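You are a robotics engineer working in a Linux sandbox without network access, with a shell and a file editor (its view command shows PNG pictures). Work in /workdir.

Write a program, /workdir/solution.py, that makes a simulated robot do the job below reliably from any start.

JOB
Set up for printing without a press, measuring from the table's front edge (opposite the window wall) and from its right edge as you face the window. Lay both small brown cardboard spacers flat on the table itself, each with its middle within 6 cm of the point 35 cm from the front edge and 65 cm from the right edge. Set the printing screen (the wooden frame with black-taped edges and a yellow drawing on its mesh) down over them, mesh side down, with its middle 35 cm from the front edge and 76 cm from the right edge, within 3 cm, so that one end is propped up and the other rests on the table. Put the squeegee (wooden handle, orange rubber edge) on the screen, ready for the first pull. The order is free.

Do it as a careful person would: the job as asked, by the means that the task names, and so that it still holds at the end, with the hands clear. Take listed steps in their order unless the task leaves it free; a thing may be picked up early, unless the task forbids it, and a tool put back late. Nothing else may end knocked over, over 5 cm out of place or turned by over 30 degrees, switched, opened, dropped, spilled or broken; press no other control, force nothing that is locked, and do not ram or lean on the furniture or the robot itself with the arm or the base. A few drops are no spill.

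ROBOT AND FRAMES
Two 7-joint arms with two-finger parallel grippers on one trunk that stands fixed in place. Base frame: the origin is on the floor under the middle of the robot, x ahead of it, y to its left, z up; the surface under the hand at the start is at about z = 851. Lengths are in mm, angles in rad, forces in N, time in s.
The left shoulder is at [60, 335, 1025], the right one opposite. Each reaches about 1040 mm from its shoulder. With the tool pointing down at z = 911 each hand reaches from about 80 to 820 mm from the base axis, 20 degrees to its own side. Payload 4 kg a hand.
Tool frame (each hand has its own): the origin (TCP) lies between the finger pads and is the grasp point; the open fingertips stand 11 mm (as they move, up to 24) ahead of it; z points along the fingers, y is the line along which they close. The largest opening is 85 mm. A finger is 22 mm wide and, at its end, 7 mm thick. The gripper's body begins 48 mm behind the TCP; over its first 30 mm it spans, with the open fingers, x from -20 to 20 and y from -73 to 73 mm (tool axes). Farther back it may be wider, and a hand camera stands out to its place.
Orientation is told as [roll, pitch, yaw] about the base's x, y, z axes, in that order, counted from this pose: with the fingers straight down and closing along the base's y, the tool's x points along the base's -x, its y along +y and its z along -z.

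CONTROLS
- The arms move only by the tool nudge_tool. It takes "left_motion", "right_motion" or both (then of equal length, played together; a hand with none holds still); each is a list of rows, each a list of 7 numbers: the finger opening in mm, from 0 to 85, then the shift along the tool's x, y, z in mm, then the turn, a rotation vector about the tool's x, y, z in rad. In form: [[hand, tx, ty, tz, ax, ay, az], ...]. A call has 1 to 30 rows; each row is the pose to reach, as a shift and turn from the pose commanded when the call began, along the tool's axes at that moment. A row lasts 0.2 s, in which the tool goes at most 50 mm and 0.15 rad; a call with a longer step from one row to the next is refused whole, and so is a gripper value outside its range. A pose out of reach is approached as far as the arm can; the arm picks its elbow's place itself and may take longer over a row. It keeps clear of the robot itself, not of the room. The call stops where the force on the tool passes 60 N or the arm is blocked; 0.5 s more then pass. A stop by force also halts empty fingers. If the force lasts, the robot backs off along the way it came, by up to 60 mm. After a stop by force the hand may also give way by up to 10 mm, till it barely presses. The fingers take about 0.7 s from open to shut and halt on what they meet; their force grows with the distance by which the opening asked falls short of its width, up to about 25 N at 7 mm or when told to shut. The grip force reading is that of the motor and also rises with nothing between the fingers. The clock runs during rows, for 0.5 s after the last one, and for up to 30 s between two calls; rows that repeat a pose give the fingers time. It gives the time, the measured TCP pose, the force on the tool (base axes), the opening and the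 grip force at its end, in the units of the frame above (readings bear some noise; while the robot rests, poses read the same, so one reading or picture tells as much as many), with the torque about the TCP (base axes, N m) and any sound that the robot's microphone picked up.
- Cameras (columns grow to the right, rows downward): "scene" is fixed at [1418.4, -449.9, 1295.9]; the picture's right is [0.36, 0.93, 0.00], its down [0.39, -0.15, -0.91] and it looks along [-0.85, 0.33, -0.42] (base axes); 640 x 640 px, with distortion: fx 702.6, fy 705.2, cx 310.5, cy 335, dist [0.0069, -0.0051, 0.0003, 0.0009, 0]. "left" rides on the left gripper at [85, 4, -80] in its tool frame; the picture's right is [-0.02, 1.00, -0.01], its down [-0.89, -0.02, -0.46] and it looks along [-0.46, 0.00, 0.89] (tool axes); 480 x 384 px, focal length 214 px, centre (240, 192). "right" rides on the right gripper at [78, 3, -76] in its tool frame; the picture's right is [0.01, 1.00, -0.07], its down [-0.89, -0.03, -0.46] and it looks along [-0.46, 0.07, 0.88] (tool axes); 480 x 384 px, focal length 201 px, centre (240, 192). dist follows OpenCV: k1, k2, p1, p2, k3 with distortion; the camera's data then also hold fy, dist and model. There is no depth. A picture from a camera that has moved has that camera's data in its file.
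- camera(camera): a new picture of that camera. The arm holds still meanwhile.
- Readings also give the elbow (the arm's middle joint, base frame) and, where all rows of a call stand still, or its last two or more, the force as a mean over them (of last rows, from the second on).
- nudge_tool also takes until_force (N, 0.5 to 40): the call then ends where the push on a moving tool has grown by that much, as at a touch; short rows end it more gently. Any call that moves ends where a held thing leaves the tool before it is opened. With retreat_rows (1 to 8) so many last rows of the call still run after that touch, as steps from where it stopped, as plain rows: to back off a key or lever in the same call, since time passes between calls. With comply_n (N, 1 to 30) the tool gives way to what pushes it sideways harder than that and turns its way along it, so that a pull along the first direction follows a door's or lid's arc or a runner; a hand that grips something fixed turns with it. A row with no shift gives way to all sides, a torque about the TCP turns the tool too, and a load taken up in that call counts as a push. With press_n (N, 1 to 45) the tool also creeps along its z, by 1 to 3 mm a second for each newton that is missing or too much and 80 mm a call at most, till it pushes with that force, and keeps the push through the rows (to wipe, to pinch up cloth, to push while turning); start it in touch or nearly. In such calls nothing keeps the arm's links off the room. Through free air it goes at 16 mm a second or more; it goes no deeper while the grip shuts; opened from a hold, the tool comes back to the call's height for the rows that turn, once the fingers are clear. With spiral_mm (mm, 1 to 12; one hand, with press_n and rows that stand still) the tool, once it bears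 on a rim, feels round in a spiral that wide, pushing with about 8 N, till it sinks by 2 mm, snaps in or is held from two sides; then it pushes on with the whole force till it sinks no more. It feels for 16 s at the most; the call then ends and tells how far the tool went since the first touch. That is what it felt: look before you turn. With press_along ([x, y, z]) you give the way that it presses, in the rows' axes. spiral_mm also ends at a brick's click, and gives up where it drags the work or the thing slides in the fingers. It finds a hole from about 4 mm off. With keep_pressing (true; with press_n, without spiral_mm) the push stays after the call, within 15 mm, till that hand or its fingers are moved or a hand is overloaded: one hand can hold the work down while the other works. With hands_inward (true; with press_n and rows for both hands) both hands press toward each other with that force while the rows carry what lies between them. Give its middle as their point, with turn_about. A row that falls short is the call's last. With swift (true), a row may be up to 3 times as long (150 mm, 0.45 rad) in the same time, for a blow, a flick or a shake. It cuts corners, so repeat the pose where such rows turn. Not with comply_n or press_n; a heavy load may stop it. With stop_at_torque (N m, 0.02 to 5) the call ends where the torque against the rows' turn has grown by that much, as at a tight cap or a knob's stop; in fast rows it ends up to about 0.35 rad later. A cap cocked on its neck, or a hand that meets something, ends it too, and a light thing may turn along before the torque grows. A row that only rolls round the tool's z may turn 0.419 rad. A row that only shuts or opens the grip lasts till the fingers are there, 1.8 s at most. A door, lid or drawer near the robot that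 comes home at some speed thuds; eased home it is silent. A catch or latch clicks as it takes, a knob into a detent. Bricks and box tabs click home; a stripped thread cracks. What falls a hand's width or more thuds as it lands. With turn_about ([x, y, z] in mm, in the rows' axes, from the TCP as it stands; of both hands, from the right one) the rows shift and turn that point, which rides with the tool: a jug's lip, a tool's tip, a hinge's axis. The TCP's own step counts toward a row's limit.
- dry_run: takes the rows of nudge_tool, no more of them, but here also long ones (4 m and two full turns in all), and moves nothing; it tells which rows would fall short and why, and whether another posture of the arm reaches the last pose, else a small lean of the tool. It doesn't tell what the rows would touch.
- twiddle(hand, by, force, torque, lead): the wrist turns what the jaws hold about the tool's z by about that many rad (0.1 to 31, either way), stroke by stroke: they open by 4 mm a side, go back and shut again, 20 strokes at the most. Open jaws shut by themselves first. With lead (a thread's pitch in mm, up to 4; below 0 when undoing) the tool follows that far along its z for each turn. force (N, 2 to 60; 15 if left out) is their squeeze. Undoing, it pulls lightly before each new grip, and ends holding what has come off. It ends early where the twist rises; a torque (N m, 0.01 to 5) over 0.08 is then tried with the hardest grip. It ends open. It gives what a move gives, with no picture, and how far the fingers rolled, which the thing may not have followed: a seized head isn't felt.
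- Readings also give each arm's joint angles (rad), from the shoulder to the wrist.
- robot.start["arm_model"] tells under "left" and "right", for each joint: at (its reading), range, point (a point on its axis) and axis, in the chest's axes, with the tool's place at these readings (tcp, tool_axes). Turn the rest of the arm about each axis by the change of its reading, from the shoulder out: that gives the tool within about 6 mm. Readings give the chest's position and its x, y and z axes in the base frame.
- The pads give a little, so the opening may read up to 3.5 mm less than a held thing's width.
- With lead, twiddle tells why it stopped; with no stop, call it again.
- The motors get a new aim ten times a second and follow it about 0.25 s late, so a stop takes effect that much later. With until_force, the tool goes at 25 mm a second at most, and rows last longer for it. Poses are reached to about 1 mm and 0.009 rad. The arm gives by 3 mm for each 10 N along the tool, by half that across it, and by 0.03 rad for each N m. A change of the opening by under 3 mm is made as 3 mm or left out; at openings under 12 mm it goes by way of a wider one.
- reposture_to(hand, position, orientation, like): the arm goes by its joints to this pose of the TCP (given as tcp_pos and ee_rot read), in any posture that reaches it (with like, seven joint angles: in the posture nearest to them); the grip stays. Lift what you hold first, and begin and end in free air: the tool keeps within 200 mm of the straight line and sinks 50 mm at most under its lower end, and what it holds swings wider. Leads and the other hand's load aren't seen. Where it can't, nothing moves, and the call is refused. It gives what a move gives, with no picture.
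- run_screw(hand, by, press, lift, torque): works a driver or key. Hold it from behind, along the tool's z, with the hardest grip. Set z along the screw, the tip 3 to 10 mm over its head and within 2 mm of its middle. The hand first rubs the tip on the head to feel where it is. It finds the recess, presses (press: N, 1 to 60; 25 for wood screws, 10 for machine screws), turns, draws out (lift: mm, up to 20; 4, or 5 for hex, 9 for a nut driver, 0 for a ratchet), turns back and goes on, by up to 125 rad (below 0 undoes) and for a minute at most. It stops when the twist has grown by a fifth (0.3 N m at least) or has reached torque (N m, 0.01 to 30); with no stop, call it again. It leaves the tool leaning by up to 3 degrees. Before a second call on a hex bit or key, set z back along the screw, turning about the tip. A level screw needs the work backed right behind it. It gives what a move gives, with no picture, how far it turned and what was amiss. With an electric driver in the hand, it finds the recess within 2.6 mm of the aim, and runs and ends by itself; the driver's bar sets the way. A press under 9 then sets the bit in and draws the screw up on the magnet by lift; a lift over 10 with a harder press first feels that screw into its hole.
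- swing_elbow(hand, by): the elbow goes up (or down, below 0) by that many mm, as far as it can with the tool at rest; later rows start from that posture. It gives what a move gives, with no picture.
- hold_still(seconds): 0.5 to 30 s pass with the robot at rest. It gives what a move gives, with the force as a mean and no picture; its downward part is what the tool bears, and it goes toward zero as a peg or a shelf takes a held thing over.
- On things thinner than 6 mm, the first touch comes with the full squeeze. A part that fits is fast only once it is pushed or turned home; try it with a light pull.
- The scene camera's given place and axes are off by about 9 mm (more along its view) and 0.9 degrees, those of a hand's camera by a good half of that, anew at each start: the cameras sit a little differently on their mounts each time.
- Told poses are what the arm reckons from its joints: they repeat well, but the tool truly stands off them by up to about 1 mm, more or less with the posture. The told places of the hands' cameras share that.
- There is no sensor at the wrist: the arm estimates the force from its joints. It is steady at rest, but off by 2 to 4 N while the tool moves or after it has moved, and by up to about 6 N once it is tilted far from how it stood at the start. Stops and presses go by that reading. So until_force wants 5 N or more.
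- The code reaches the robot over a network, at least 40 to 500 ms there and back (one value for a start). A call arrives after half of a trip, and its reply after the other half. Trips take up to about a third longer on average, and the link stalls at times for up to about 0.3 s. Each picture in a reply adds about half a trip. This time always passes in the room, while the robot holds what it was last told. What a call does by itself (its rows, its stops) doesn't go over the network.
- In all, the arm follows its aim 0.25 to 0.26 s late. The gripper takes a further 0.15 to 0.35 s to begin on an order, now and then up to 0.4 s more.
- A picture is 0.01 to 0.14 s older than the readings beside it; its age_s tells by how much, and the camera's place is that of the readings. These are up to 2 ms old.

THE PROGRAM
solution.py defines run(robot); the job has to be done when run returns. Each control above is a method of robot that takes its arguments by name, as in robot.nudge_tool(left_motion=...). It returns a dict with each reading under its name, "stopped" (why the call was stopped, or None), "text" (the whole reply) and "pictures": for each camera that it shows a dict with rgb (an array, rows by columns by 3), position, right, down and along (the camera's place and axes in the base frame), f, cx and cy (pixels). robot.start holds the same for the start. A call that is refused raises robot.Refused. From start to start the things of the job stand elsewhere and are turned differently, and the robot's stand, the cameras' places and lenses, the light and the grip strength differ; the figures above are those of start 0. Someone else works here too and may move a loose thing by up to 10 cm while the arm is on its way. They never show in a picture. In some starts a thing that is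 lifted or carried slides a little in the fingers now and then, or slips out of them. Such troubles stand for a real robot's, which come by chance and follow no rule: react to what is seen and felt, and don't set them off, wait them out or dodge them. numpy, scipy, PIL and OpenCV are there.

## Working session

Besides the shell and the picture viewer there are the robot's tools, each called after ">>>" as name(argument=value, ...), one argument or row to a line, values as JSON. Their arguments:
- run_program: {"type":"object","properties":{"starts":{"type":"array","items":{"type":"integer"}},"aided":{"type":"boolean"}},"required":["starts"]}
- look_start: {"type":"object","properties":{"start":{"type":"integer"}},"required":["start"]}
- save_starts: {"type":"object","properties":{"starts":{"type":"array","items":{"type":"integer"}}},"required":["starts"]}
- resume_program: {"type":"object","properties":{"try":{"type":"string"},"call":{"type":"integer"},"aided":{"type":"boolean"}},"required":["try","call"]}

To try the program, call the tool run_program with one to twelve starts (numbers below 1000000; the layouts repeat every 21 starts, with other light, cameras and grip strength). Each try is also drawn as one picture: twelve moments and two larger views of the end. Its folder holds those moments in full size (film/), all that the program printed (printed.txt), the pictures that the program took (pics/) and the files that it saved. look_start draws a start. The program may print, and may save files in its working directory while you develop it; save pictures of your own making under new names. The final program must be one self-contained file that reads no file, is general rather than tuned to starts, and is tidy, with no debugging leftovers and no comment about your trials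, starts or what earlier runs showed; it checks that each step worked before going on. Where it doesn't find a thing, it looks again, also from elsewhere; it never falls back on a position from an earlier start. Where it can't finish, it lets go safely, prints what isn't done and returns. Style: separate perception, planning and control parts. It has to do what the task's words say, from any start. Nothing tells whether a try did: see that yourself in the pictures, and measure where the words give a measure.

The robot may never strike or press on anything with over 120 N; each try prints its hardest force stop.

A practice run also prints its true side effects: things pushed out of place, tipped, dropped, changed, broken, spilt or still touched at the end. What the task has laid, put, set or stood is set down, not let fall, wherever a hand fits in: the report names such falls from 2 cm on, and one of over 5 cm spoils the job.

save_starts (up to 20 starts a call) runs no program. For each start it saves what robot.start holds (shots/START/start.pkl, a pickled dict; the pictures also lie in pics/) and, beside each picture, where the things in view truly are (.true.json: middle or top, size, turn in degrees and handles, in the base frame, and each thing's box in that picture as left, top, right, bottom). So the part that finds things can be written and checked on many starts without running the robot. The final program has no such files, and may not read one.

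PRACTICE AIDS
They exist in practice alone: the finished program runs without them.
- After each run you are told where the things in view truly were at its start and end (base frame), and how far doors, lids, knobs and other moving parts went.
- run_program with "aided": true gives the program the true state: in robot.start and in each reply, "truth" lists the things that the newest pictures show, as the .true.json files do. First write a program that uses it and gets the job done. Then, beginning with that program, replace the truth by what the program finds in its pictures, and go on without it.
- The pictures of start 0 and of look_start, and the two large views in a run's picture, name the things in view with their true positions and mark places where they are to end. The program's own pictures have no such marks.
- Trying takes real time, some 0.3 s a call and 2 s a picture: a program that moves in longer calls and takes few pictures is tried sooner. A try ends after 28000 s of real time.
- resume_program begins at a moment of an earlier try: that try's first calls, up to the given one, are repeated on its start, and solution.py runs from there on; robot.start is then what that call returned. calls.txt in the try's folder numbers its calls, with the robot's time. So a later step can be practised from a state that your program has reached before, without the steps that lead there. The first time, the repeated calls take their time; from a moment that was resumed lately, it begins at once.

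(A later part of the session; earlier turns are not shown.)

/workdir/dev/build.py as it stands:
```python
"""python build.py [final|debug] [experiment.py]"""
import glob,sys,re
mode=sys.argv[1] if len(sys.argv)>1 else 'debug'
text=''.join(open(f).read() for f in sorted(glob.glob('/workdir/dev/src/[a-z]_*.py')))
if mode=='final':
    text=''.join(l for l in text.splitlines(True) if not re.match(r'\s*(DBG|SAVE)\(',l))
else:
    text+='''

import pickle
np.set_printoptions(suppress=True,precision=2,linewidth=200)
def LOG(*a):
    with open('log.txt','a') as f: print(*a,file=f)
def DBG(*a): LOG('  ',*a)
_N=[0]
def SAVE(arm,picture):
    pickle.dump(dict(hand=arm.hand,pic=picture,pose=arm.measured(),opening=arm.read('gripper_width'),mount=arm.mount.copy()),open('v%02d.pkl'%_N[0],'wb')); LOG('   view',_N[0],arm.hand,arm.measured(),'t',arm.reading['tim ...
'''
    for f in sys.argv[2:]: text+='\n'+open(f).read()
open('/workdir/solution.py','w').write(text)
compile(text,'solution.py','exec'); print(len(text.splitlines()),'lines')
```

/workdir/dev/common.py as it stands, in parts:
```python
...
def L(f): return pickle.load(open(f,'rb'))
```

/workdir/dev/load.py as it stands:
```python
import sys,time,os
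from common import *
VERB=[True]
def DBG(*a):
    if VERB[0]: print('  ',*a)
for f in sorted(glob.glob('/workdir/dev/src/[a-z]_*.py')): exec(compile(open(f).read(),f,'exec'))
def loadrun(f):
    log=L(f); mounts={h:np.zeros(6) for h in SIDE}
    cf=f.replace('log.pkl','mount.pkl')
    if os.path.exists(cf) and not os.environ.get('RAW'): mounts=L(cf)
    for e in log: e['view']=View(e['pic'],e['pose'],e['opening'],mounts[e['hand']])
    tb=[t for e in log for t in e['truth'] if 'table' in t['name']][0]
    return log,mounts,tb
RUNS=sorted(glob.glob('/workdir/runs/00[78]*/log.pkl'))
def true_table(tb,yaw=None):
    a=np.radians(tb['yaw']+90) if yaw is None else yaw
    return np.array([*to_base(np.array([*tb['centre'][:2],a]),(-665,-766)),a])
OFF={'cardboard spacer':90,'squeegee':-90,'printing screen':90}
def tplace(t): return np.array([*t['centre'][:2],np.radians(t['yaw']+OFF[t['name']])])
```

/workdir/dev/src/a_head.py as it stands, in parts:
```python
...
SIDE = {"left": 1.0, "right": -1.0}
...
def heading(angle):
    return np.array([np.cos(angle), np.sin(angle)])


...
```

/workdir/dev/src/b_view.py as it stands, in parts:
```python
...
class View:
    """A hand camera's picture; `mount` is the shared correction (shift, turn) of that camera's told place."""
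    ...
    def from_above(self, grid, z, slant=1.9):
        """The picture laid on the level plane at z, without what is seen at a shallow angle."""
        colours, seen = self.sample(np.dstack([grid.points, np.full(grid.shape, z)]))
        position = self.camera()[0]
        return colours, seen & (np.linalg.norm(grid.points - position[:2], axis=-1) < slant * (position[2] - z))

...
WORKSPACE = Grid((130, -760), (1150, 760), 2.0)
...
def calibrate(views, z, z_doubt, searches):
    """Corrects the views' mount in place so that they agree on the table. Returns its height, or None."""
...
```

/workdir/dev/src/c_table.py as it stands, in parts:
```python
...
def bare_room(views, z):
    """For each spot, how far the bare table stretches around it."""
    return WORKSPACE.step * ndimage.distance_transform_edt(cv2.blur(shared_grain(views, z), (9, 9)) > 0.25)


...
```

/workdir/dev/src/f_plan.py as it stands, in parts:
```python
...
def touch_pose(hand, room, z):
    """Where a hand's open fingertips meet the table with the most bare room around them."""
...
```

>>> run_program(
  starts=[217,218,219,220,221,222,223,224,225,226,227,228],
)

```text
start 217: the program ran to its end; ended at 320 s after 132 calls; force stops 0; side effects: none; picture: runs/018_start217/film.png
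truly, at the start (base frame, mm): cardboard spacer middle [420.0, 65.0, 849.0], turned 120.0 degrees; work table middle [894.0, 406.0, 422.0], turned -84.0 degrees; cardboard spacer middle [399.0, 301.0, 849.0], turned -43.0 degrees; printing screen middle [784.0, -86.0, 856.0], turned -71.0 degrees; squeegee middle [487.0, -191.0, 858.0], turned -31.0 degrees; short tape strip middle [597.0, 640.0, 852.0], its own corners [[581.0, 694.0, 848.0], [589.0, 586.0, 863.0], [613.0, 587.0, 860.0], [605.0, 696.0, 849.0]], 100% lying open; long tape strip middle [532.0, 699.0, 855.0], its own corners [[487.0, 832.0, 857.0], [531.0, 561.0, 880.0], [577.0, 566.0, 871.0], [535.0, 839.0, 861.0]], 100% lying open; short tape strip middle [638.0, 645.0, 850.0], its own corners [[612.0, 695.0, 849.0], [642.0, 590.0, 857.0], [665.0, 596.0, 854.0], [635.0, 701.0, 849.0]], 100% lying open; release paper middle [579.0, 704.0, 856.0], its own corners [[472.0, 843.0, 860.0], [520.0, 545.0, 890.0], [686.0, 564.0, 859.0], [638.0, 863.0, 884.0]], 100% lying open
truly, at the end (base frame, mm): work table middle [894.0, 406.0, 422.0], turned -84.0 degrees; printing screen middle [585.0, 344.0, 859.0], turned -84.0 degrees; squeegee middle [576.0, 416.0, 862.0], turned 7.0 degrees; long tape strip middle [532.0, 699.0, 855.0], its own corners [[487.0, 832.0, 857.0], [531.0, 561.0, 880.0], [577.0, 566.0, 871.0], [535.0, 839.0, 861.0]], 100% lying open; short tape strip middle [597.0, 640.0, 852.0], its own corners [[581.0, 694.0, 848.0], [589.0, 586.0, 863.0], [613.0, 587.0, 860.0], [605.0, 696.0, 849.0]], 100% lying open; release paper middle [579.0, 704.0, 856.0], its own corners [[472.0, 843.0, 860.0], [520.0, 545.0, 890.0], [686.0, 564.0, 859.0], [638.0, 863.0, 884.0]], 100% lying open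; short tape strip middle [638.0, 645.0, 850.0], its own corners [[612.0, 695.0, 849.0], [642.0, 590.0, 857.0], [665.0, 596.0, 854.0], [635.0, 701.0, 849.0]], 100% lying open; short tape strip middle [577.0, 773.0, 851.0], its own corners [[553.0, 823.0, 858.0], [579.0, 717.0, 849.0], [602.0, 723.0, 848.0], [576.0, 828.0, 862.0]], 100% lying open; short tape strip middle [619.0, 778.0, 853.0], its own corners [[603.0, 830.0, 865.0], [611.0, 723.0, 848.0], [635.0, 725.0, 848.0], [626.0, 831.0, 869.0]], 100% lying open
truly, parts that move: pressure roller turns from 0 (shut) to 360 (open) degrees: 0 at the start, 0 to 0 on the way, 0 at the end
Done: the screen is propped on both spacers, with the squeegee on it.

start 218: the program ran to its end; ended at 323 s after 114 calls; force stops 0; side effects: none; picture: runs/018_start218/film.png
truly, at the start (base frame, mm): cardboard spacer middle [444.0, 34.0, 853.0], turned -1.0 degrees; work table middle [960.0, 258.0, 426.0], turned -88.0 degrees; cardboard spacer middle [462.0, 209.0, 853.0], turned 155.0 degrees; printing screen middle [836.0, -216.0, 860.0], turned -76.0 degrees; squeegee middle [370.0, -137.0, 862.0], turned -84.0 degrees
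truly, at the end (base frame, mm): work table middle [960.0, 258.0, 426.0], turned -88.0 degrees; printing screen middle [647.0, 223.0, 863.0], turned -88.0 degrees; squeegee middle [645.0, 293.0, 866.0], turned 1.0 degrees; long tape strip middle [624.0, 580.0, 859.0], its own corners [[590.0, 717.0, 862.0], [611.0, 443.0, 885.0], [658.0, 444.0, 875.0], [638.0, 720.0, 865.0]], 100% lying open; release paper middle [671.0, 581.0, 860.0], its own corners [[575.0, 729.0, 865.0], [600.0, 428.0, 894.0], [766.0, 433.0, 863.0], [743.0, 735.0, 888.0]], 100% lying open; short tape strip middle [684.0, 517.0, 856.0], its own corners [[673.0, 572.0, 853.0], [671.0, 463.0, 867.0], [695.0, 462.0, 864.0], [697.0, 571.0, 853.0]], 100% lying open; short tape strip middle [726.0, 518.0, 854.0], its own corners [[703.0, 570.0, 853.0], [725.0, 463.0, 862.0], [748.0, 467.0, 858.0], [727.0, 574.0, 853.0]], 100% lying open
truly, parts that move: pressure roller turns from 0 (shut) to 360 (open) degrees: 0 at the start, 0 to 0 on the way, 0 at the end; tape brake knob turns from 0 (shut) to 180 (open) degrees: 0 at the start, 0 to 0 on the way, 0 at the end; tape reel turns from 0 (shut) to 360 (open) degrees: 0 at the start, 0 to 0 on the way, 0 at the end
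Done: the screen is propped on both spacers, with the squeegee on it.

start 219: the program ran to its end; ended at 301 s after 132 calls; force stops 0; side effects: none; picture: runs/018_start219/film.png
truly, at the start (base frame, mm): cardboard spacer middle [482.0, 56.0, 850.0], turned 8.0 degrees; work table middle [931.0, 315.0, 423.0], turned -84.0 degrees; cardboard spacer middle [478.0, 169.0, 850.0], turned -118.0 degrees; printing screen middle [785.0, -154.0, 857.0], turned -71.0 degrees; squeegee middle [474.0, -395.0, 859.0], turned -26.0 degrees
truly, at the end (base frame, mm): work table middle [931.0, 315.0, 423.0], turned -84.0 degrees; printing screen middle [621.0, 255.0, 860.0], turned -84.0 degrees; squeegee middle [613.0, 325.0, 863.0], turned 6.0 degrees; long tape strip middle [572.0, 611.0, 856.0], its own corners [[529.0, 745.0, 859.0], [569.0, 473.0, 881.0], [616.0, 478.0, 872.0], [576.0, 751.0, 862.0]], 100% lying open; release paper middle [619.0, 615.0, 857.0], its own corners [[513.0, 756.0, 861.0], [559.0, 457.0, 891.0], [725.0, 475.0, 860.0], [680.0, 774.0, 885.0]], 100% lying open; short tape strip middle [636.0, 552.0, 853.0], its own corners [[621.0, 606.0, 850.0], [628.0, 498.0, 864.0], [652.0, 499.0, 861.0], [645.0, 607.0, 850.0]], 100% lying open; short tape strip middle [618.0, 685.0, 852.0], its own corners [[594.0, 735.0, 859.0], [619.0, 629.0, 850.0], [642.0, 635.0, 850.0], [617.0, 740.0, 863.0]], 100% lying open; short tape strip middle [678.0, 556.0, 851.0], its own corners [[652.0, 606.0, 850.0], [681.0, 501.0, 859.0], [704.0, 507.0, 855.0], [675.0, 612.0, 850.0]], 100% lying open; short tape strip middle [660.0, 689.0, 855.0], its own corners [[644.0, 742.0, 866.0], [652.0, 634.0, 849.0], [676.0, 636.0, 849.0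], [667.0, 742.0, 870.0]], 100% lying open
truly, parts that move: pressure roller turns from 0 (shut) to 360 (open) degrees: 0 at the start, 0 to 0 on the way, 0 at the end
Done: the screen is propped on both spacers, with the squeegee on it.

start 220: the program ran to its end; ended at 311 s after 116 calls; force stops 0; side effects: none; picture: runs/018_start220/film.png
truly, at the start (base frame, mm): cardboard spacer middle [469.0, 37.0, 858.0], turned 54.0 degrees; work table middle [951.0, 187.0, 431.0], turned -92.0 degrees; cardboard spacer middle [457.0, 220.0, 858.0], turned -85.0 degrees; printing screen middle [728.0, -258.0, 865.0], turned -79.0 degrees; squeegee middle [408.0, -481.0, 867.0], turned 117.0 degrees
truly, at the end (base frame, mm): cardboard spacer middle [469.0, 38.0, 858.0], turned 54.0 degrees; work table middle [951.0, 187.0, 431.0], turned -92.0 degrees; cardboard spacer middle [457.0, 220.0, 858.0], turned -85.0 degrees; printing screen middle [728.0, -258.0, 865.0], turned -79.0 degrees; squeegee middle [408.0, -481.0, 867.0], turned 117.0 degrees; long tape strip middle [636.0, 529.0, 863.0], its own corners [[611.0, 668.0, 866.0], [614.0, 393.0, 889.0], [661.0, 392.0, 880.0], [659.0, 667.0, 870.0]], 100% lying open; release paper middle [682.0, 527.0, 865.0], its own corners [[597.0, 681.0, 869.0], [602.0, 378.0, 899.0], [768.0, 374.0, 868.0], [764.0, 676.0, 893.0]], 100% lying open
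Stopped: the table's height and edges can't be made out. Not done: laying the spacers, propping the screen on the spacers, putting the squeegee on the screen.

start 221: the program ran to its end; ended at 320 s after 141 calls; force stops 0; side effects: none; picture: runs/018_start221/film.png
truly, at the start (base frame, mm): cardboard spacer middle [391.0, 63.0, 851.0], turned 163.0 degrees; work table middle [920.0, 287.0, 424.0], turned -90.0 degrees; cardboard spacer middle [431.0, 233.0, 851.0], turned 60.0 degrees; printing screen middle [678.0, -176.0, 858.0], turned -77.0 degrees; squeegee middle [366.0, -343.0, 860.0], turned -84.0 degrees
truly, at the end (base frame, mm): work table middle [920.0, 287.0, 424.0], turned -90.0 degrees; printing screen middle [605.0, 263.0, 861.0], turned -90.0 degrees; squeegee middle [605.0, 335.0, 864.0], turned 0.0 degrees; long tape strip middle [595.0, 620.0, 857.0], its own corners [[566.0, 758.0, 860.0], [578.0, 484.0, 886.0], [625.0, 484.0, 876.0], [614.0, 759.0, 863.0]], 100% lying open; release paper middle [642.0, 619.0, 859.0], its own corners [[552.0, 770.0, 862.0], [566.0, 469.0, 896.0], [732.0, 469.0, 864.0], [719.0, 770.0, 886.0]], 100% lying open; short tape strip middle [653.0, 555.0, 855.0], its own corners [[644.0, 610.0, 851.0], [639.0, 502.0, 867.0], [662.0, 500.0, 864.0], [667.0, 608.0, 851.0]], 100% lying open; short tape strip middle [649.0, 689.0, 853.0], its own corners [[630.0, 741.0, 860.0], [643.0, 633.0, 851.0], [667.0, 636.0, 851.0], [654.0, 744.0, 864.0]], 100% lying open; short tape strip middle [695.0, 554.0, 852.0], its own corners [[674.0, 607.0, 851.0], [692.0, 499.0, 861.0], [715.0, 502.0, 857.0], [698.0, 610.0, 851.0]], 100% lying open; short tape strip middle [691.0, 688.0, 856.0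], its own corners [[680.0, 742.0, 867.0], [677.0, 634.0, 850.0], [701.0, 633.0, 850.0], [704.0, 740.0, 871.0]], 100% lying open
truly, parts that move: pressure roller turns from 0 (shut) to 360 (open) degrees: 0 at the start, 0 to 0 on the way, 0 at the end
The spacer slipped out of the fingers.
The squeegee slipped out of the fingers.
Done: the screen is propped on both spacers, with the squeegee on it.

start 222: the program ran to its end; ended at 368 s after 134 calls; force stops 0; side effects: none; picture: runs/018_start222/film.png
truly, at the start (base frame, mm): cardboard spacer middle [431.0, 57.0, 860.0], turned -117.0 degrees; work table middle [978.0, 238.0, 433.0], turned -91.0 degrees; cardboard spacer middle [442.0, 325.0, 860.0], turned 18.0 degrees; printing screen middle [768.0, -199.0, 867.0], turned -78.0 degrees; squeegee middle [440.0, -298.0, 869.0], turned 176.0 degrees; short tape strip middle [714.0, 509.0, 863.0], its own corners [[705.0, 565.0, 860.0], [699.0, 456.0, 874.0], [723.0, 454.0, 871.0], [729.0, 563.0, 860.0]], 100% lying open; long tape strip middle [657.0, 575.0, 866.0], its own corners [[630.0, 714.0, 869.0], [638.0, 439.0, 892.0], [685.0, 438.0, 882.0], [678.0, 714.0, 872.0]], 100% lying open
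truly, at the end (base frame, mm): work table middle [978.0, 238.0, 433.0], turned -91.0 degrees; printing screen middle [662.0, 217.0, 870.0], turned -91.0 degrees; squeegee middle [662.0, 288.0, 873.0], turned -1.0 degrees; long tape strip middle [657.0, 575.0, 866.0], its own corners [[630.0, 714.0, 869.0], [638.0, 439.0, 892.0], [685.0, 438.0, 883.0], [678.0, 714.0, 872.0]], 100% lying open; release paper middle [704.0, 574.0, 867.0], its own corners [[616.0, 726.0, 872.0], [626.0, 424.0, 901.0], [792.0, 422.0, 870.0], [783.0, 724.0, 895.0]], 100% lying open; short tape strip middle [714.0, 509.0, 863.0], its own corners [[705.0, 565.0, 860.0], [699.0, 456.0, 874.0], [723.0, 454.0, 871.0], [729.0, 563.0, 860.0]], 100% lying open; short tape strip middle [756.0, 509.0, 861.0], its own corners [[736.0, 561.0, 860.0], [752.0, 453.0, 869.0], [776.0, 456.0, 865.0], [760.0, 564.0, 860.0]], 100% lying open
Done: the screen is propped on both spacers, with the squeegee on it.

start 223: the program ran to its end; ended at 372 s after 163 calls; force stops 0; side effects: none; picture: runs/018_start223/film.png
truly, at the start (base frame, mm): cardboard spacer middle [504.0, 30.0, 851.0], turned -104.0 degrees; work table middle [930.0, 350.0, 424.0], turned -86.0 degrees; cardboard spacer middle [450.0, 209.0, 851.0], turned -160.0 degrees; printing screen middle [823.0, -119.0, 858.0], turned -74.0 degrees; squeegee middle [474.0, -277.0, 860.0], turned -12.0 degrees
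truly, at the end (base frame, mm): work table middle [930.0, 350.0, 424.0], turned -86.0 degrees; printing screen middle [617.0, 304.0, 861.0], turned -86.0 degrees; squeegee middle [614.0, 376.0, 863.0], turned 4.0 degrees; long tape strip middle [583.0, 660.0, 856.0], its own corners [[545.0, 796.0, 859.0], [575.0, 523.0, 882.0], [622.0, 526.0, 873.0], [593.0, 800.0, 863.0]], 100% lying open; short tape strip middle [645.0, 599.0, 853.0], its own corners [[632.0, 654.0, 850.0], [634.0, 545.0, 864.0], [658.0, 545.0, 861.0], [656.0, 654.0, 851.0]], 100% lying open; release paper middle [630.0, 663.0, 857.0], its own corners [[530.0, 808.0, 862.0], [563.0, 507.0, 892.0], [730.0, 518.0, 860.0], [697.0, 819.0, 886.0]], 100% lying open; short tape strip middle [687.0, 602.0, 851.0], its own corners [[663.0, 653.0, 850.0], [687.0, 546.0, 859.0], [711.0, 551.0, 855.0], [686.0, 658.0, 850.0]], 100% lying open; short tape strip middle [632.0, 733.0, 853.0], its own corners [[610.0, 784.0, 860.0], [630.0, 677.0, 850.0], [654.0, 681.0, 850.0], [633.0, 788.0, 863.0]], 100% lying open; short tape strip middle [674.0, 735.0, 855.0], its own corners [[660.0, 788.0, 866.0], [664.0, 681.0, 850.0], [688.0, 681.0, 850.0], [684.0, 788.0, 870.0]], 100% lying open
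The squeegee slipped out of the fingers.
Done: the screen is propped on both spacers, with the squeegee on it.

start 224: the program ran to its end; ended at 328 s after 135 calls; force stops 0; side effects: none; picture: runs/018_start224/film.png
truly, at the start (base frame, mm): cardboard spacer middle [445.0, 93.0, 858.0], turned 141.0 degrees; work table middle [963.0, 204.0, 431.0], turned -90.0 degrees; cardboard spacer middle [460.0, 227.0, 858.0], turned 135.0 degrees; printing screen middle [797.0, -272.0, 865.0], turned -77.0 degrees; squeegee middle [443.0, -329.0, 867.0], turned 132.0 degrees
truly, at the end (base frame, mm): work table middle [963.0, 204.0, 431.0], turned -90.0 degrees; printing screen middle [648.0, 180.0, 868.0], turned -90.0 degrees; squeegee middle [648.0, 250.0, 871.0], turned 0.0 degrees; long tape strip middle [637.0, 536.0, 864.0], its own corners [[608.0, 674.0, 866.0], [620.0, 400.0, 889.0], [667.0, 400.0, 880.0], [655.0, 675.0, 870.0]], 100% lying open; release paper middle [684.0, 536.0, 865.0], its own corners [[593.0, 687.0, 869.0], [607.0, 385.0, 899.0], [774.0, 385.0, 868.0], [761.0, 687.0, 893.0]], 100% lying open; short tape strip middle [690.0, 606.0, 860.0], its own corners [[672.0, 658.0, 867.0], [685.0, 550.0, 858.0], [709.0, 553.0, 857.0], [695.0, 660.0, 871.0]], 100% lying open; short tape strip middle [695.0, 471.0, 861.0], its own corners [[685.0, 526.0, 857.0], [680.0, 418.0, 872.0], [704.0, 417.0, 869.0], [709.0, 525.0, 858.0]], 100% lying open; short tape strip middle [732.0, 605.0, 862.0], its own corners [[722.0, 659.0, 874.0], [718.0, 551.0, 857.0], [742.0, 550.0, 857.0], [745.0, 657.0, 878.0]], 100% lying open; short tape strip middle [736.0, 471.0, 859.0], its own corners [[716.0, 523.0, 858.0],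 [734.0, 416.0, 866.0], [757.0, 419.0, 863.0], [739.0, 527.0, 858.0]], 100% lying open
truly, parts that move: pressure roller turns from 0 (shut) to 360 (open) degrees: 0 at the start, 0 to 0 on the way, 0 at the end
Done: the screen is propped on both spacers, with the squeegee on it.

start 225: the program ran to its end; ended at 298 s after 131 calls; force stops 0; side effects: none; picture: runs/018_start225/film.png
truly, at the start (base frame, mm): cardboard spacer middle [441.0, 90.0, 845.0], turned -118.0 degrees; work table middle [978.0, 246.0, 418.0], turned -93.0 degrees; cardboard spacer middle [466.0, 261.0, 845.0], turned -77.0 degrees; printing screen middle [813.0, -237.0, 852.0], turned -80.0 degrees; squeegee middle [361.0, -144.0, 854.0], turned 130.0 degrees
truly, at the end (base frame, mm): work table middle [978.0, 246.0, 418.0], turned -93.0 degrees; printing screen middle [663.0, 238.0, 855.0], turned -93.0 degrees; squeegee middle [666.0, 307.0, 857.0], turned -3.0 degrees; long tape strip middle [670.0, 594.0, 850.0], its own corners [[648.0, 734.0, 853.0], [646.0, 459.0, 876.0], [693.0, 456.0, 867.0], [696.0, 732.0, 857.0]], 100% lying open; release paper middle [717.0, 592.0, 852.0], its own corners [[634.0, 747.0, 856.0], [633.0, 444.0, 886.0], [799.0, 436.0, 855.0], [802.0, 739.0, 880.0]], 100% lying open; short tape strip middle [724.0, 526.0, 847.0], its own corners [[718.0, 582.0, 844.0], [707.0, 474.0, 859.0], [731.0, 471.0, 855.0], [742.0, 579.0, 845.0]], 100% lying open; short tape strip middle [727.0, 661.0, 847.0], its own corners [[711.0, 714.0, 854.0], [719.0, 605.0, 844.0], [743.0, 607.0, 844.0], [735.0, 715.0, 857.0]], 100% lying open; short tape strip middle [766.0, 524.0, 845.0], its own corners [[748.0, 577.0, 844.0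], [760.0, 469.0, 853.0], [784.0, 471.0, 850.0], [772.0, 580.0, 844.0]], 100% lying open; short tape strip middle [769.0, 658.0, 849.0], its own corners [[761.0, 712.0, 860.0], [752.0, 605.0, 844.0], [776.0, 603.0, 844.0], [785.0, 709.0, 864.0]], 100% lying open
truly, parts that move: pressure roller turns from 0 (shut) to 360 (open) degrees: 0 at the start, 0 to 0 on the way, 0 at the end
Done: the screen is propped on both spacers, with the squeegee on it.

start 226: the program ran to its end; ended at 352 s after 159 calls; force stops 0; side effects: none; picture: runs/018_start226/film.png
truly, at the start (base frame, mm): cardboard spacer middle [452.0, -65.0, 844.0], turned -39.0 degrees; work table middle [1002.0, 107.0, 417.0], turned -97.0 degrees; cardboard spacer middle [502.0, 29.0, 844.0], turned -150.0 degrees; printing screen middle [797.0, -367.0, 851.0], turned -84.0 degrees; squeegee middle [403.0, -345.0, 853.0], turned -163.0 degrees
truly, at the end (base frame, mm): work table middle [1002.0, 107.0, 417.0], turned -97.0 degrees; printing screen middle [687.0, 119.0, 854.0], turned -97.0 degrees; squeegee middle [696.0, 189.0, 857.0], turned -7.0 degrees; long tape strip middle [718.0, 475.0, 850.0], its own corners [[706.0, 616.0, 852.0], [685.0, 342.0, 875.0], [732.0, 336.0, 866.0], [754.0, 611.0, 856.0]], 100% lying open; release paper middle [765.0, 469.0, 851.0], its own corners [[693.0, 630.0, 855.0], [671.0, 328.0, 885.0], [837.0, 309.0, 854.0], [860.0, 610.0, 879.0]], 100% lying open; short tape strip middle [780.0, 538.0, 846.0], its own corners [[768.0, 592.0, 853.0], [768.0, 483.0, 844.0], [792.0, 483.0, 843.0], [791.0, 591.0, 857.0]], 100% lying open
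truly, parts that move: pressure roller turns from 0 (shut) to 360 (open) degrees: 0 at the start, 0 to 0 on the way, 0 at the end
The spacer slipped out of the fingers.
The screen slipped out of the fingers.
Done: the screen is propped on both spacers, with the squeegee on it.

start 227: the program ran to its end; ended at 305 s after 129 calls; force stops 0; side effects: none; picture: runs/018_start227/film.png
truly, at the start (base frame, mm): cardboard spacer middle [518.0, 27.0, 860.0], turned -91.0 degrees; work table middle [1030.0, 152.0, 433.0], turned -95.0 degrees; cardboard spacer middle [566.0, 120.0, 860.0], turned -113.0 degrees; printing screen middle [768.0, -308.0, 867.0], turned -82.0 degrees; squeegee middle [385.0, -378.0, 869.0], turned 95.0 degrees
truly, at the end (base frame, mm): work table middle [1030.0, 152.0, 433.0], turned -95.0 degrees; printing screen middle [714.0, 153.0, 870.0], turned -95.0 degrees; squeegee middle [719.0, 224.0, 872.0], turned -4.0 degrees; long tape strip middle [733.0, 510.0, 865.0], its own corners [[716.0, 650.0, 868.0], [705.0, 375.0, 891.0], [751.0, 371.0, 882.0], [763.0, 647.0, 872.0]], 100% lying open; release paper middle [780.0, 505.0, 867.0], its own corners [[702.0, 663.0, 871.0], [691.0, 361.0, 901.0], [857.0, 347.0, 870.0], [869.0, 650.0, 895.0]], 100% lying open; short tape strip middle [792.0, 574.0, 862.0], its own corners [[778.0, 628.0, 869.0], [782.0, 519.0, 859.0], [806.0, 520.0, 859.0], [802.0, 628.0, 872.0]], 100% lying open
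truly, parts that move: pressure roller turns from 0 (shut) to 360 (open) degrees: 0 at the start, 0 to 0 on the way, 0 at the end
Done: the screen is propped on both spacers, with the squeegee on it.

start 228: the program ran to its end; ended at 391 s after 145 calls; force stops 0; side effects: none; picture: runs/018_start228/film.png
truly, at the start (base frame, mm): cardboard spacer middle [503.0, -36.0, 851.0], turned -19.0 degrees; work table middle [1002.0, 286.0, 424.0], turned -88.0 degrees; cardboard spacer middle [456.0, 111.0, 851.0], turned -91.0 degrees; printing screen middle [880.0, -189.0, 858.0], turned -76.0 degrees; squeegee middle [460.0, -330.0, 860.0], turned 170.0 degrees
truly, at the end (base frame, mm): work table middle [1002.0, 286.0, 424.0], turned -88.0 degrees; printing screen middle [689.0, 249.0, 861.0], turned -88.0 degrees; squeegee middle [685.0, 319.0, 864.0], turned 1.0 degrees; long tape strip middle [667.0, 608.0, 856.0], its own corners [[633.0, 745.0, 859.0], [654.0, 471.0, 882.0], [701.0, 472.0, 873.0], [681.0, 747.0, 863.0]], 100% lying open; release paper middle [714.0, 609.0, 858.0], its own corners [[619.0, 757.0, 862.0], [642.0, 455.0, 892.0], [809.0, 461.0, 861.0], [786.0, 762.0, 886.0]], 100% lying open; short tape strip middle [726.0, 544.0, 854.0], its own corners [[715.0, 599.0, 850.0], [714.0, 491.0, 865.0], [738.0, 490.0, 862.0], [739.0, 599.0, 851.0]], 100% lying open; short tape strip middle [718.0, 679.0, 853.0], its own corners [[698.0, 730.0, 860.0], [715.0, 623.0, 851.0], [738.0, 626.0, 850.0], [722.0, 733.0, 864.0]], 100% lying open; short tape strip middle [768.0, 545.0, 851.0], its own corners [[746.0, 597.0, 851.0], [767.0, 490.0, 859.0], [790.0, 494.0, 856.0], [770.0, 602.0, 851.0]], 100% lying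 open; short tape strip middle [760.0, 679.0, 855.0], its own corners [[748.0, 733.0, 867.0], [748.0, 625.0, 850.0], [772.0, 625.0, 850.0], [772.0, 732.0, 870.0]], 100% lying open
truly, parts that move: pressure roller turns from 0 (shut) to 360 (open) degrees: 0 at the start, 0 to 0 on the way, 0 at the end
Done: the screen is propped on both spacers, with the squeegee on it.
```

```bash
cd /workdir/dev && cp ../solution.py final_018.py && python build.py debug && cat sv.py && cat ds.py | head -60; ls ../runs/018_start220/pics | head -20; ls ../runs/018_start220/pics | wc -l; sed -n 30,48p ../runs/018_start220/calls.txt | tr '\n' ';'
```

```text
1346 lines
from load import *
import sys
def getview(run,i):
    e=L(glob.glob(f'/workdir/runs/{run}/v{i:02d}.pkl')[0]); m=e['mount']
    if not m.any(): m=[x for x in map(L,sorted(glob.glob(f'/workdir/runs/{run}/v??.pkl'))[14:22]) if x['hand']==e['hand']][0]['mount']
    return View(e['pic'],e['pose'],e['opening'],m)
if __name__=='__main__':
    sheet([getview(sys.argv[1],int(i)).rgb.astype(np.uint8) for i in sys.argv[2:]],3,'v.png',1.0)
"""labelled views from run logs: (run, index, kind, pose, z, first_try)"""
from sv import *
import re
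np.set_printoptions(suppress=True,precision=2,linewidth=200)
nums=lambda s:[float(x) for x in re.findall(r'-?\d+\.?\d*(?:e-?\d+)?',s)]
def dataset(pattern='01[3-9]'):
    out=[]
    for d in sorted(glob.glob(f'/workdir/runs/{pattern}_start*')):
        if not os.path.exists(d+'/log.txt'): continue
        pend=[]; table=None; stocked=False
        for l in open(d+'/log.txt'):
            if l.startswith('   table') and 'None' not in l: n=nums(l); table=np.array(n[:3]); z=n[3]
            if l.startswith('   stock'): stocked=True
            if l.startswith('   view') and stocked: pend.append(int(l.split()[1]))
            if l.startswith(('   confirm','   bare until','   PLAN')): pend=[]
            if l.startswith('   update'):
                kind={k.name:k for k in KINDS}[l.split()[1]]; n=nums(l)
                out+= [(d.split('/')[-1],i,kind,table,np.array(n[:2]),z+n[8],np.radians(n[9:12]),z,i==pend[-1],pend[-1]) for i in pend]; pend=[]
    return out
def labelled(kind,pattern='01[3-9]'):
    cache=f'/tmp/lab_{kind.name}_{pattern}.pkl'
    res=[]
    for run,i,k,table,uv,pz,ang,z,ok,last in dataset(pattern):
        if k is not kind: continue
        g=np.array([*to_base(table,uv),pz,*ang])
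        s=fit_edges(getview(run,last),kind,g,FLAT)   # the logged table yaw is rounded
        res.append((run,i,getview(run,i),s.pose if s else g,z,ok))
    return res
000_left.json
000_left.png
000_right.json
000_right.png
000_scene.json
000_scene.png
001_left.json
001_left.png
002_right.json
002_right.png
007_left.json
007_left.png
010_left.json
010_left.png
012_left.json
012_left.png
015_left.json
015_left.png
017_left.json
017_left.png
88
30 68.8 s nudge_tool;31 69.1 s camera;32 76.7 s nudge_tool;33 80.9 s nudge_tool;34 82.5 s nudge_tool;35 83.6 s nudge_tool;36 84.8 s nudge_tool;37 89.2 s nudge_tool;38 94.1 s nudge_tool;39 98.7 s nudge_tool;40 99.9 s nudge_tool;41 101.0 s nudge_tool;42 104.4 s nudge_tool;43 104.6 s camera;44 109.1 s nudge_tool;45 109.4 s camera;46 112.8 s nudge_tool;47 113.1 s camera;48 116.6 s nudge_tool;
```

>>> run_program(
  starts=[220],
)

```text
start 220: the program ran to its end; ended at 315 s after 126 calls; force stops 0; side effects: none; picture: runs/019_start220/film.png
truly, at the start (base frame, mm): cardboard spacer middle [469.0, 37.0, 858.0], turned 54.0 degrees; work table middle [951.0, 187.0, 431.0], turned -92.0 degrees; cardboard spacer middle [457.0, 220.0, 858.0], turned -85.0 degrees; printing screen middle [728.0, -258.0, 865.0], turned -79.0 degrees; squeegee middle [408.0, -481.0, 867.0], turned 117.0 degrees
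truly, at the end (base frame, mm): work table middle [951.0, 187.0, 431.0], turned -92.0 degrees; printing screen middle [636.0, 172.0, 868.0], turned -92.0 degrees; squeegee middle [638.0, 243.0, 870.0], turned -2.0 degrees; long tape strip middle [636.0, 529.0, 863.0], its own corners [[611.0, 668.0, 866.0], [614.0, 393.0, 889.0], [661.0, 392.0, 880.0], [659.0, 667.0, 870.0]], 100% lying open; release paper middle [682.0, 527.0, 865.0], its own corners [[597.0, 681.0, 869.0], [602.0, 378.0, 899.0], [768.0, 374.0, 868.0], [764.0, 676.0, 893.0]], 100% lying open; short tape strip middle [691.0, 597.0, 860.0], its own corners [[674.0, 650.0, 867.0], [684.0, 541.0, 858.0], [708.0, 543.0, 857.0], [698.0, 651.0, 870.0]], 100% lying open; short tape strip middle [691.0, 462.0, 861.0], its own corners [[684.0, 518.0, 857.0], [676.0, 410.0, 872.0], [699.0, 407.0, 869.0], [708.0, 516.0, 858.0]], 100% lying open; short tape strip middle [733.0, 595.0, 862.0], its own corners [[724.0, 649.0, 873.0], [718.0, 541.0, 857.0], [742.0, 540.0, 857.0], [748.0, 647.0, 877.0]], 100% lying open; short tape strip middle [733.0, 461.0, 858.0], its own corners [[714.0, 514.0, 858.0], [729.0, 406.0, 866.0], [752.0, 408.0, 863.0], [738.0, 517.0, 858.0]], 100% lying open
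Done: the screen is propped on both spacers, with the squeegee on it.
```

```bash
cd /workdir && grep -v "^   view" runs/019_start220/log.txt | head -16 | cut -c1-250; awk '{printf "%s:%s%s ",$1,$2,substr($4,1,1)}' runs/018_start220/calls.txt; echo; echo; sed -n 28,46p runs/019_start220/calls.txt | awk '{printf "%s:%s%s ",$1,$2,substr($4,1,1)}'; echo; cat runs/018_start220/pics/007_left.json; echo; for d in runs/01[3479]_*; do echo -n "${d:5} "; grep -h "rough table\|edges\|   touch [0-9]" $d/log.txt | sed 's/np.float64//g; s/\([0-9]\.[0-9][0-9]\)[0-9]*/\1/g' | tr '\n' ' '; grep -h calib $d/log.txt | awk '{printf "%s/%s ",$3,$2}'; echo; done
```

```text
   calib 1661 1616 0.49 [ 0.4 -2.3  9.4] [ 0.52 -0.27  0.26] 855.7
   calib 590 568 0.4 [ 2.8  3.7 -4.3] [ 0.12 -0.53  0.31] 855.0
   touch spot right [432.  42.] 158.3161394173064
   touch spot left [662. 118.] 163.48700254148645
   touch 855.3110712852888 [np.float64(855.3000000000001), np.float64(855.7)]
   calib 1685 1646 0.49 [ 0.4 -2.4  9.5] [ 0.52 -0.27  0.26] 855.5
   calib 590 576 0.4 [ 2.9  4.  -4.8] [ 0.14 -0.54  0.3 ] 855.5
   rough table 0.43 0.22
   edges [(105, 90), (15, 14)]
   table [ 262.31 -555.55   -0.03] 855.5000000000001
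   stock [('screen', array([ 726.66, -256.01,  855.5 ,    0.  ,    0.  ,    0.19]), np.float64(0.84)), ('squeegee', array([ 407.36, -479.48,  855.5 ,    0.  ,    0.  ,    0.47]), np.float64(0.78)), ('spacer', array([457.73, 219.5 , 855.5 ,   0.  ,   
   free fit -0.2 [0.2 0. ]
   update screen uv [453.69 315.24] by [-0.44  0.45 -0.    0.    0.   -0.  ] z -0.0 [ 0.    0.   10.92] shown 0.91
   bare until 939.0
   PLAN spacer left grasp [469.76  37.38 878.9    0.     0.     2.52] release [672.69  81.17 878.9    0.     0.     3.11] lift 9.0 to [389. 650.]
   update spacer uv [188.14 599.09] by [ 0.49 -0.43  0.   -0.    0.   -0.01] z 0.0 [ -0.     0.   -36.06] shown 0.95
1:0.1c 2:0.5c 3:5.0n 4:9.4n 5:13.8n 6:14.0c 7:18.5n 8:18.7c 9:22.2n 10:22.5c 11:25.9n 12:26.1c 13:30.6n 14:30.9c 15:35.4n 16:35.6c 17:40.1n 18:44.4n 19:44.7c 20:48.2n 21:48.4c 22:51.9n 23:52.1c 24:55.6n 25:55.9c 26:59.4n 27:59.6c 28:64.1n 29:64.4c 30:68.8n 31:69.1c 32:76.7n 33:80.9n 34:82.5n 35:83.6n 36:84.8n 37:89.2n 38:94.1n 39:98.7n 40:99.9n 41:101.0n 42:104.4n 43:104.6c 44:109.1n 45:109.4c 46:112.8n 47:113.1c 48:116.6n 49:116.9c 50:121.3n 51:121.5c 52:126.0n 53:126.3c 54:130.8n 55:135.8n 56:136.0c 57:139.5n 58:139.7c 59:143.2n 60:143.4c 61:146.9n 62:147.2c 63:150.7n 64:150.9c 65:155.4n 66:155.7c 67:160.2n 68:160.4c 69:175.5n 70:179.7n 71:181.2n 72:182.3n 73:183.5n 74:187.9n 75:192.8n 76:197.4n 77:198.6n 78:199.7n 79:203.2n 80:203.5c 81:208.0n 82:208.2c 83:211.9n 84:212.2c 85:215.6n 86:215.9c 87:220.4n 88:220.7c 89:225.1n 90:225.4c 91:229.9n 92:234.8n 93:235.1c 94:238.6n 95:238.8c 96:242.3n 97:242.5c 98:246.0n 99:246.3c 100:249.8n 101:250.0c 102:254.5n 103:254.7c 104:259.2n 105:259.4c 106:281.8n 107:286.1n 108:287.6n 109:288.8n 110:289.9n 111:294.3n 112:299.2n 113:303.9n 114:305.0n 115:306.4n 116:310.7n 

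28:64.1n 29:64.4c 30:68.8n 31:69.1c 32:75.6n 33:80.1n 34:81.2n 35:82.4n 36:86.8n 37:91.7n 38:96.6n 39:97.8n 40:98.9n 41:128.0n 42:132.7n 43:132.9c 44:137.5n 45:142.4n 46:142.7c 
{"position": [353.5, 363.7, 1178.5], "right": [-0.2732, 0.9607, 0.0496], "down": [0.9605, 0.2697, 0.0678], "along": [0.0518, 0.0662, -0.9964], "f": 194.5, "cx": 240.0, "cy": 192.0, "age_s": 0.048}
013_start11    touch 844.44 [(843.7), (844.0)]    rough table 0.42 0.38    edges [(108, 105), (46, 46)] 1393/1426 565/627 1362/1395 582/635 
013_start12    touch 844.27 [(843.9), (843.80)]    rough table 0.43 0.3    edges [(134, 125), (24, 22)] 1621/1655 1034/1114 1659/1689 1031/1095 
013_start17    touch 854.08 [(853.1), (852.80)]    rough table 0.33 0.31    edges [(142, 124), (21, 21)] 1461/1619 796/840 1561/1694 778/816 
013_start18    touch 853.12 [(852.0), (852.6)]    rough table 0.35 0.29    edges [(136, 124), (39, 37)] 1124/1174 341/392 1117/1156 344/383 
013_start3    touch 844.96 [(844.0), (844.0)]    rough table 0.42 0.34    edges [(139, 129), (32, 32)] 1189/1264 585/688 1188/1247 602/699 
013_start4    touch 851.60 [(852.30), (852.30)]    rough table 0.32 0.33    edges [(135, 123), (34, 34)] 818/843 616/643 840/858 598/623 
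014_start0    touch 851.19 [(850.80), (850.4)]    rough table 0.35 0.28    edges [(129, 107), (26, 26)] 1204/1286 661/707 1217/1289 626/663 
014_start10    touch 850.55 [(848.7), (848.6)]    rough table 0.48 0.23    edges [(116, 92), (18, 16)] 1273/1295 929/985 1325/1345 949/1023 
014_start13    touch 845.04 [(844.80), (844.4)]    rough table 0.39 0.4    edges [(94, 87), (50, 48)] 1480/1502 856/901 1492/1511 860/923 
014_start14    touch 847.44 [(845.9), (846.0)]    rough table 0.42 0.25    edges [(93, 82), (20, 19)] 1125/1164 674/679 1161/1194 680/686 
014_start15    touch 845.91 [(845.30), (845.4)]    rough table 0.38 0.33    edges [(106, 86), (45, 45)] 1161/1193 630/720 1209/1235 610/692 
014_start19    touch 849.71 [(849.0), (849.4)]    rough table 0.33 0.24    edges [(90, 77), (23, 21)] 841/861 323/347 851/869 334/361 
014_start20    touch 842.09 [(841.0), (841.1)]    rough table 0.36 0.26    edges [(99, 90), (22, 22)] 1508/1582 710/732 1534/1598 698/724 
014_start5    touch 854.16 [(853.1), (854.2)]    rough table 0.45 0.36    edges [(123, 119), (23, 23)] 1342/1370 1225/1245 1372/1390 1234/1263 
014_start6    touch 852.15 [(851.2), (851.1)]    rough table 0.31 0.36    edges [(91, 76), (34, 32)] 1169/1206 652/723 1172/1207 681/746 
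014_start7    touch 857.39 [(856.7), (856.9)]    rough table 0.34 0.37    edges [(85, 77), (44, 43)] 1356/1379 386/424 1376/1394 398/434 
014_start8    touch 852.15 [(851.5), (851.4)]    rough table 0.32 0.33    edges [(92, 80), (29, 29)] 999/1014 1053/1078 1017/1031 1056/1074 
014_start9    touch 850.68 [(849.9), (850.1)]    rough table 0.4 0.31    edges [(99, 97), (37, 36)] 1007/1025 584/629 1027/1041 592/633 
017_start121    touch 847.37 [(846.6), (846.5)]    rough table 0.37 0.27    edges [(124, 105), (20, 20)] 933/993 1173/1228 931/973 1181/1243 
017_start122    touch 848.15 [(847.30), (847.4)]    rough table 0.29 0.28    edges [(137, 127), (18, 18)] 853/946 722/748 891/978 730/748 
017_start123    touch 856.94 [(856.0), (856.1)]    rough table 0.36 0.34    edges [(130, 106), (42, 42)] 1171/1222 445/492 1189/1221 449/491 
017_start124    touch 858.01 [(858.0), (858.6)]    rough table 0.4 0.26    edges [(117, 107), (33, 33)] 1156/1194 476/567 1146/1178 471/551 
017_start125    touch 841.26 [(840.80), (840.6)]    rough table 0.47 0.3    edges [(124, 116), (22, 22)] 1442/1459 896/934 1457/1478 892/938 
017_start126    touch 850.83 [(850.30), (850.30)]    rough table 0.34 0.33    edges [(121, 100), (33, 33)] 1060/1174 703/792 1074/1152 706/783 
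017_start127    touch 841.65 [(842.2), (842.5)]    rough table 0.33 0.44    edges [(83, 82), (41, 39)] 1855/1876 672/711 1866/1882 651/687 
017_start128    touch 843.85 [(843.2), (843.2)]    rough table 0.44 0.39    edges [(99, 94), (47, 47)] 1024/1033 842/899 1008/1016 865/916 
017_start129    touch 857.02 [(857.0), (856.9)]    rough table 0.36 0.34    edges [(136, 122), (43, 38)] 793/820 603/717 797/813 601/696 
017_start130    touch 850.65 [(850.30), (849.80)]    rough table 0.38 0.35    edges [(140, 131), (47, 47)] 993/1018 864/920 1012/1028 861/917 
017_start131    touch 843.43 [(842.7), (842.9)]    rough table 0.48 0.37    edges [(108, 99), (31, 31)] 1174/1197 1237/1270 1178/1200 1257/1288 
017_start132    touch 845.61 [(845.80), (845.5)]    rough table 0.46 0.44    edges [(111, 110), (58, 58)] 1470/1503 668/739 1473/1498 664/723 
019_start220    touch 855.31 [(855.30), (855.7)]    rough table 0.43 0.22    edges [(105, 90), (15, 14)] 1616/1661 568/590 1646/1685 576/590 
```

```bash
cd /workdir/dev && cat load.py | head -40 && cat > t_touch.py <<'E'
from sv import *
import json
from PIL import Image
np.set_printoptions(suppress=True,precision=1,linewidth=200)
d='/workdir/runs/018_start220/pics/'
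fs=[f for f in sorted(glob.glob(d+'*.png')) if '/000_' not in f][:15]
mounts={h:np.zeros(6) for h in SIDE}; views={h:[] for h in SIDE}
for i,f in enumerate(fs):
    e=L(f'/workdir/runs/019_start220/v{i:02d}.pkl'); p=json.load(open(f[:-3]+'json')); p['rgb']=np.array(Image.open(f).convert('RGB'))
    assert e['hand'] in f
    views[e['hand']].append(View(p,e['pose'],e['opening'],mounts[e['hand']]))
z=np.mean([calibrate(views[h],851,7,(14,4)) for h in SIDE]); both=views['left']+views['right']
room=bare_room(both,z)
P=[touch_pose(h,room,z) for h in SIDE]; print(z,P)
ims=[v.from_above(WORKSPACE,z) for v in both]
m=np.nanmedian([np.where(s[...,None],c,np.nan) for c,s in ims],axis=0); m=np.nan_to_num(m).astype(np.uint8)
m[(room>0)&(room<3)]=(255,0,0)
for p in P:
    for s in (-1,1):
        t=p[:2]+s*26*heading(p[5]+np.pi/2); c=(t-WORKSPACE.low)/2; cv2.circle(m,(int(c[1]),int(c[0])),4,(0,255,0),1)
Image.fromarray(m[::-1,::-1]).save('v.png')
E
python t_touch.py 2>&1 | grep -v -i "warn\|nanmedian"
```

```text
import sys,time,os
from common import *
VERB=[True]
def DBG(*a):
    if VERB[0]: print('  ',*a)
for f in sorted(glob.glob('/workdir/dev/src/[a-z]_*.py')): exec(compile(open(f).read(),f,'exec'))
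def loadrun(f):
    log=L(f); mounts={h:np.zeros(6) for h in SIDE}
    cf=f.replace('log.pkl','mount.pkl')
    if os.path.exists(cf) and not os.environ.get('RAW'): mounts=L(cf)
    for e in log: e['view']=View(e['pic'],e['pose'],e['opening'],mounts[e['hand']])
    tb=[t for e in log for t in e['truth'] if 'table' in t['name']][0]
    return log,mounts,tb
RUNS=sorted(glob.glob('/workdir/runs/00[78]*/log.pkl'))
def true_table(tb,yaw=None):
    a=np.radians(tb['yaw']+90) if yaw is None else yaw
    return np.array([*to_base(np.array([*tb['centre'][:2],a]),(-665,-766)),a])
OFF={'cardboard spacer':90,'squeegee':-90,'printing screen':90}
def tplace(t): return np.array([*t['centre'][:2],np.radians(t['yaw']+OFF[t['name']])])
   calib 1671 1630 0.46 [ 0.5 -2.3  9.3] [ 0.5 -0.3  0.3] 855.7
   calib 589 566 0.4 [ 2.9  3.9 -4.9] [ 0.1 -0.6  0.3] 855.6
   touch spot left [662. 118.] 164.01219466856725
   touch spot right [468.  56.] 158.61904047118682
855.6531845793189 [array([662. , 118. , 878.1,   0. ,   0. ,   0.7]), array([468. ,  56. , 878.1,   0. ,   0. ,  -0.2])]
```

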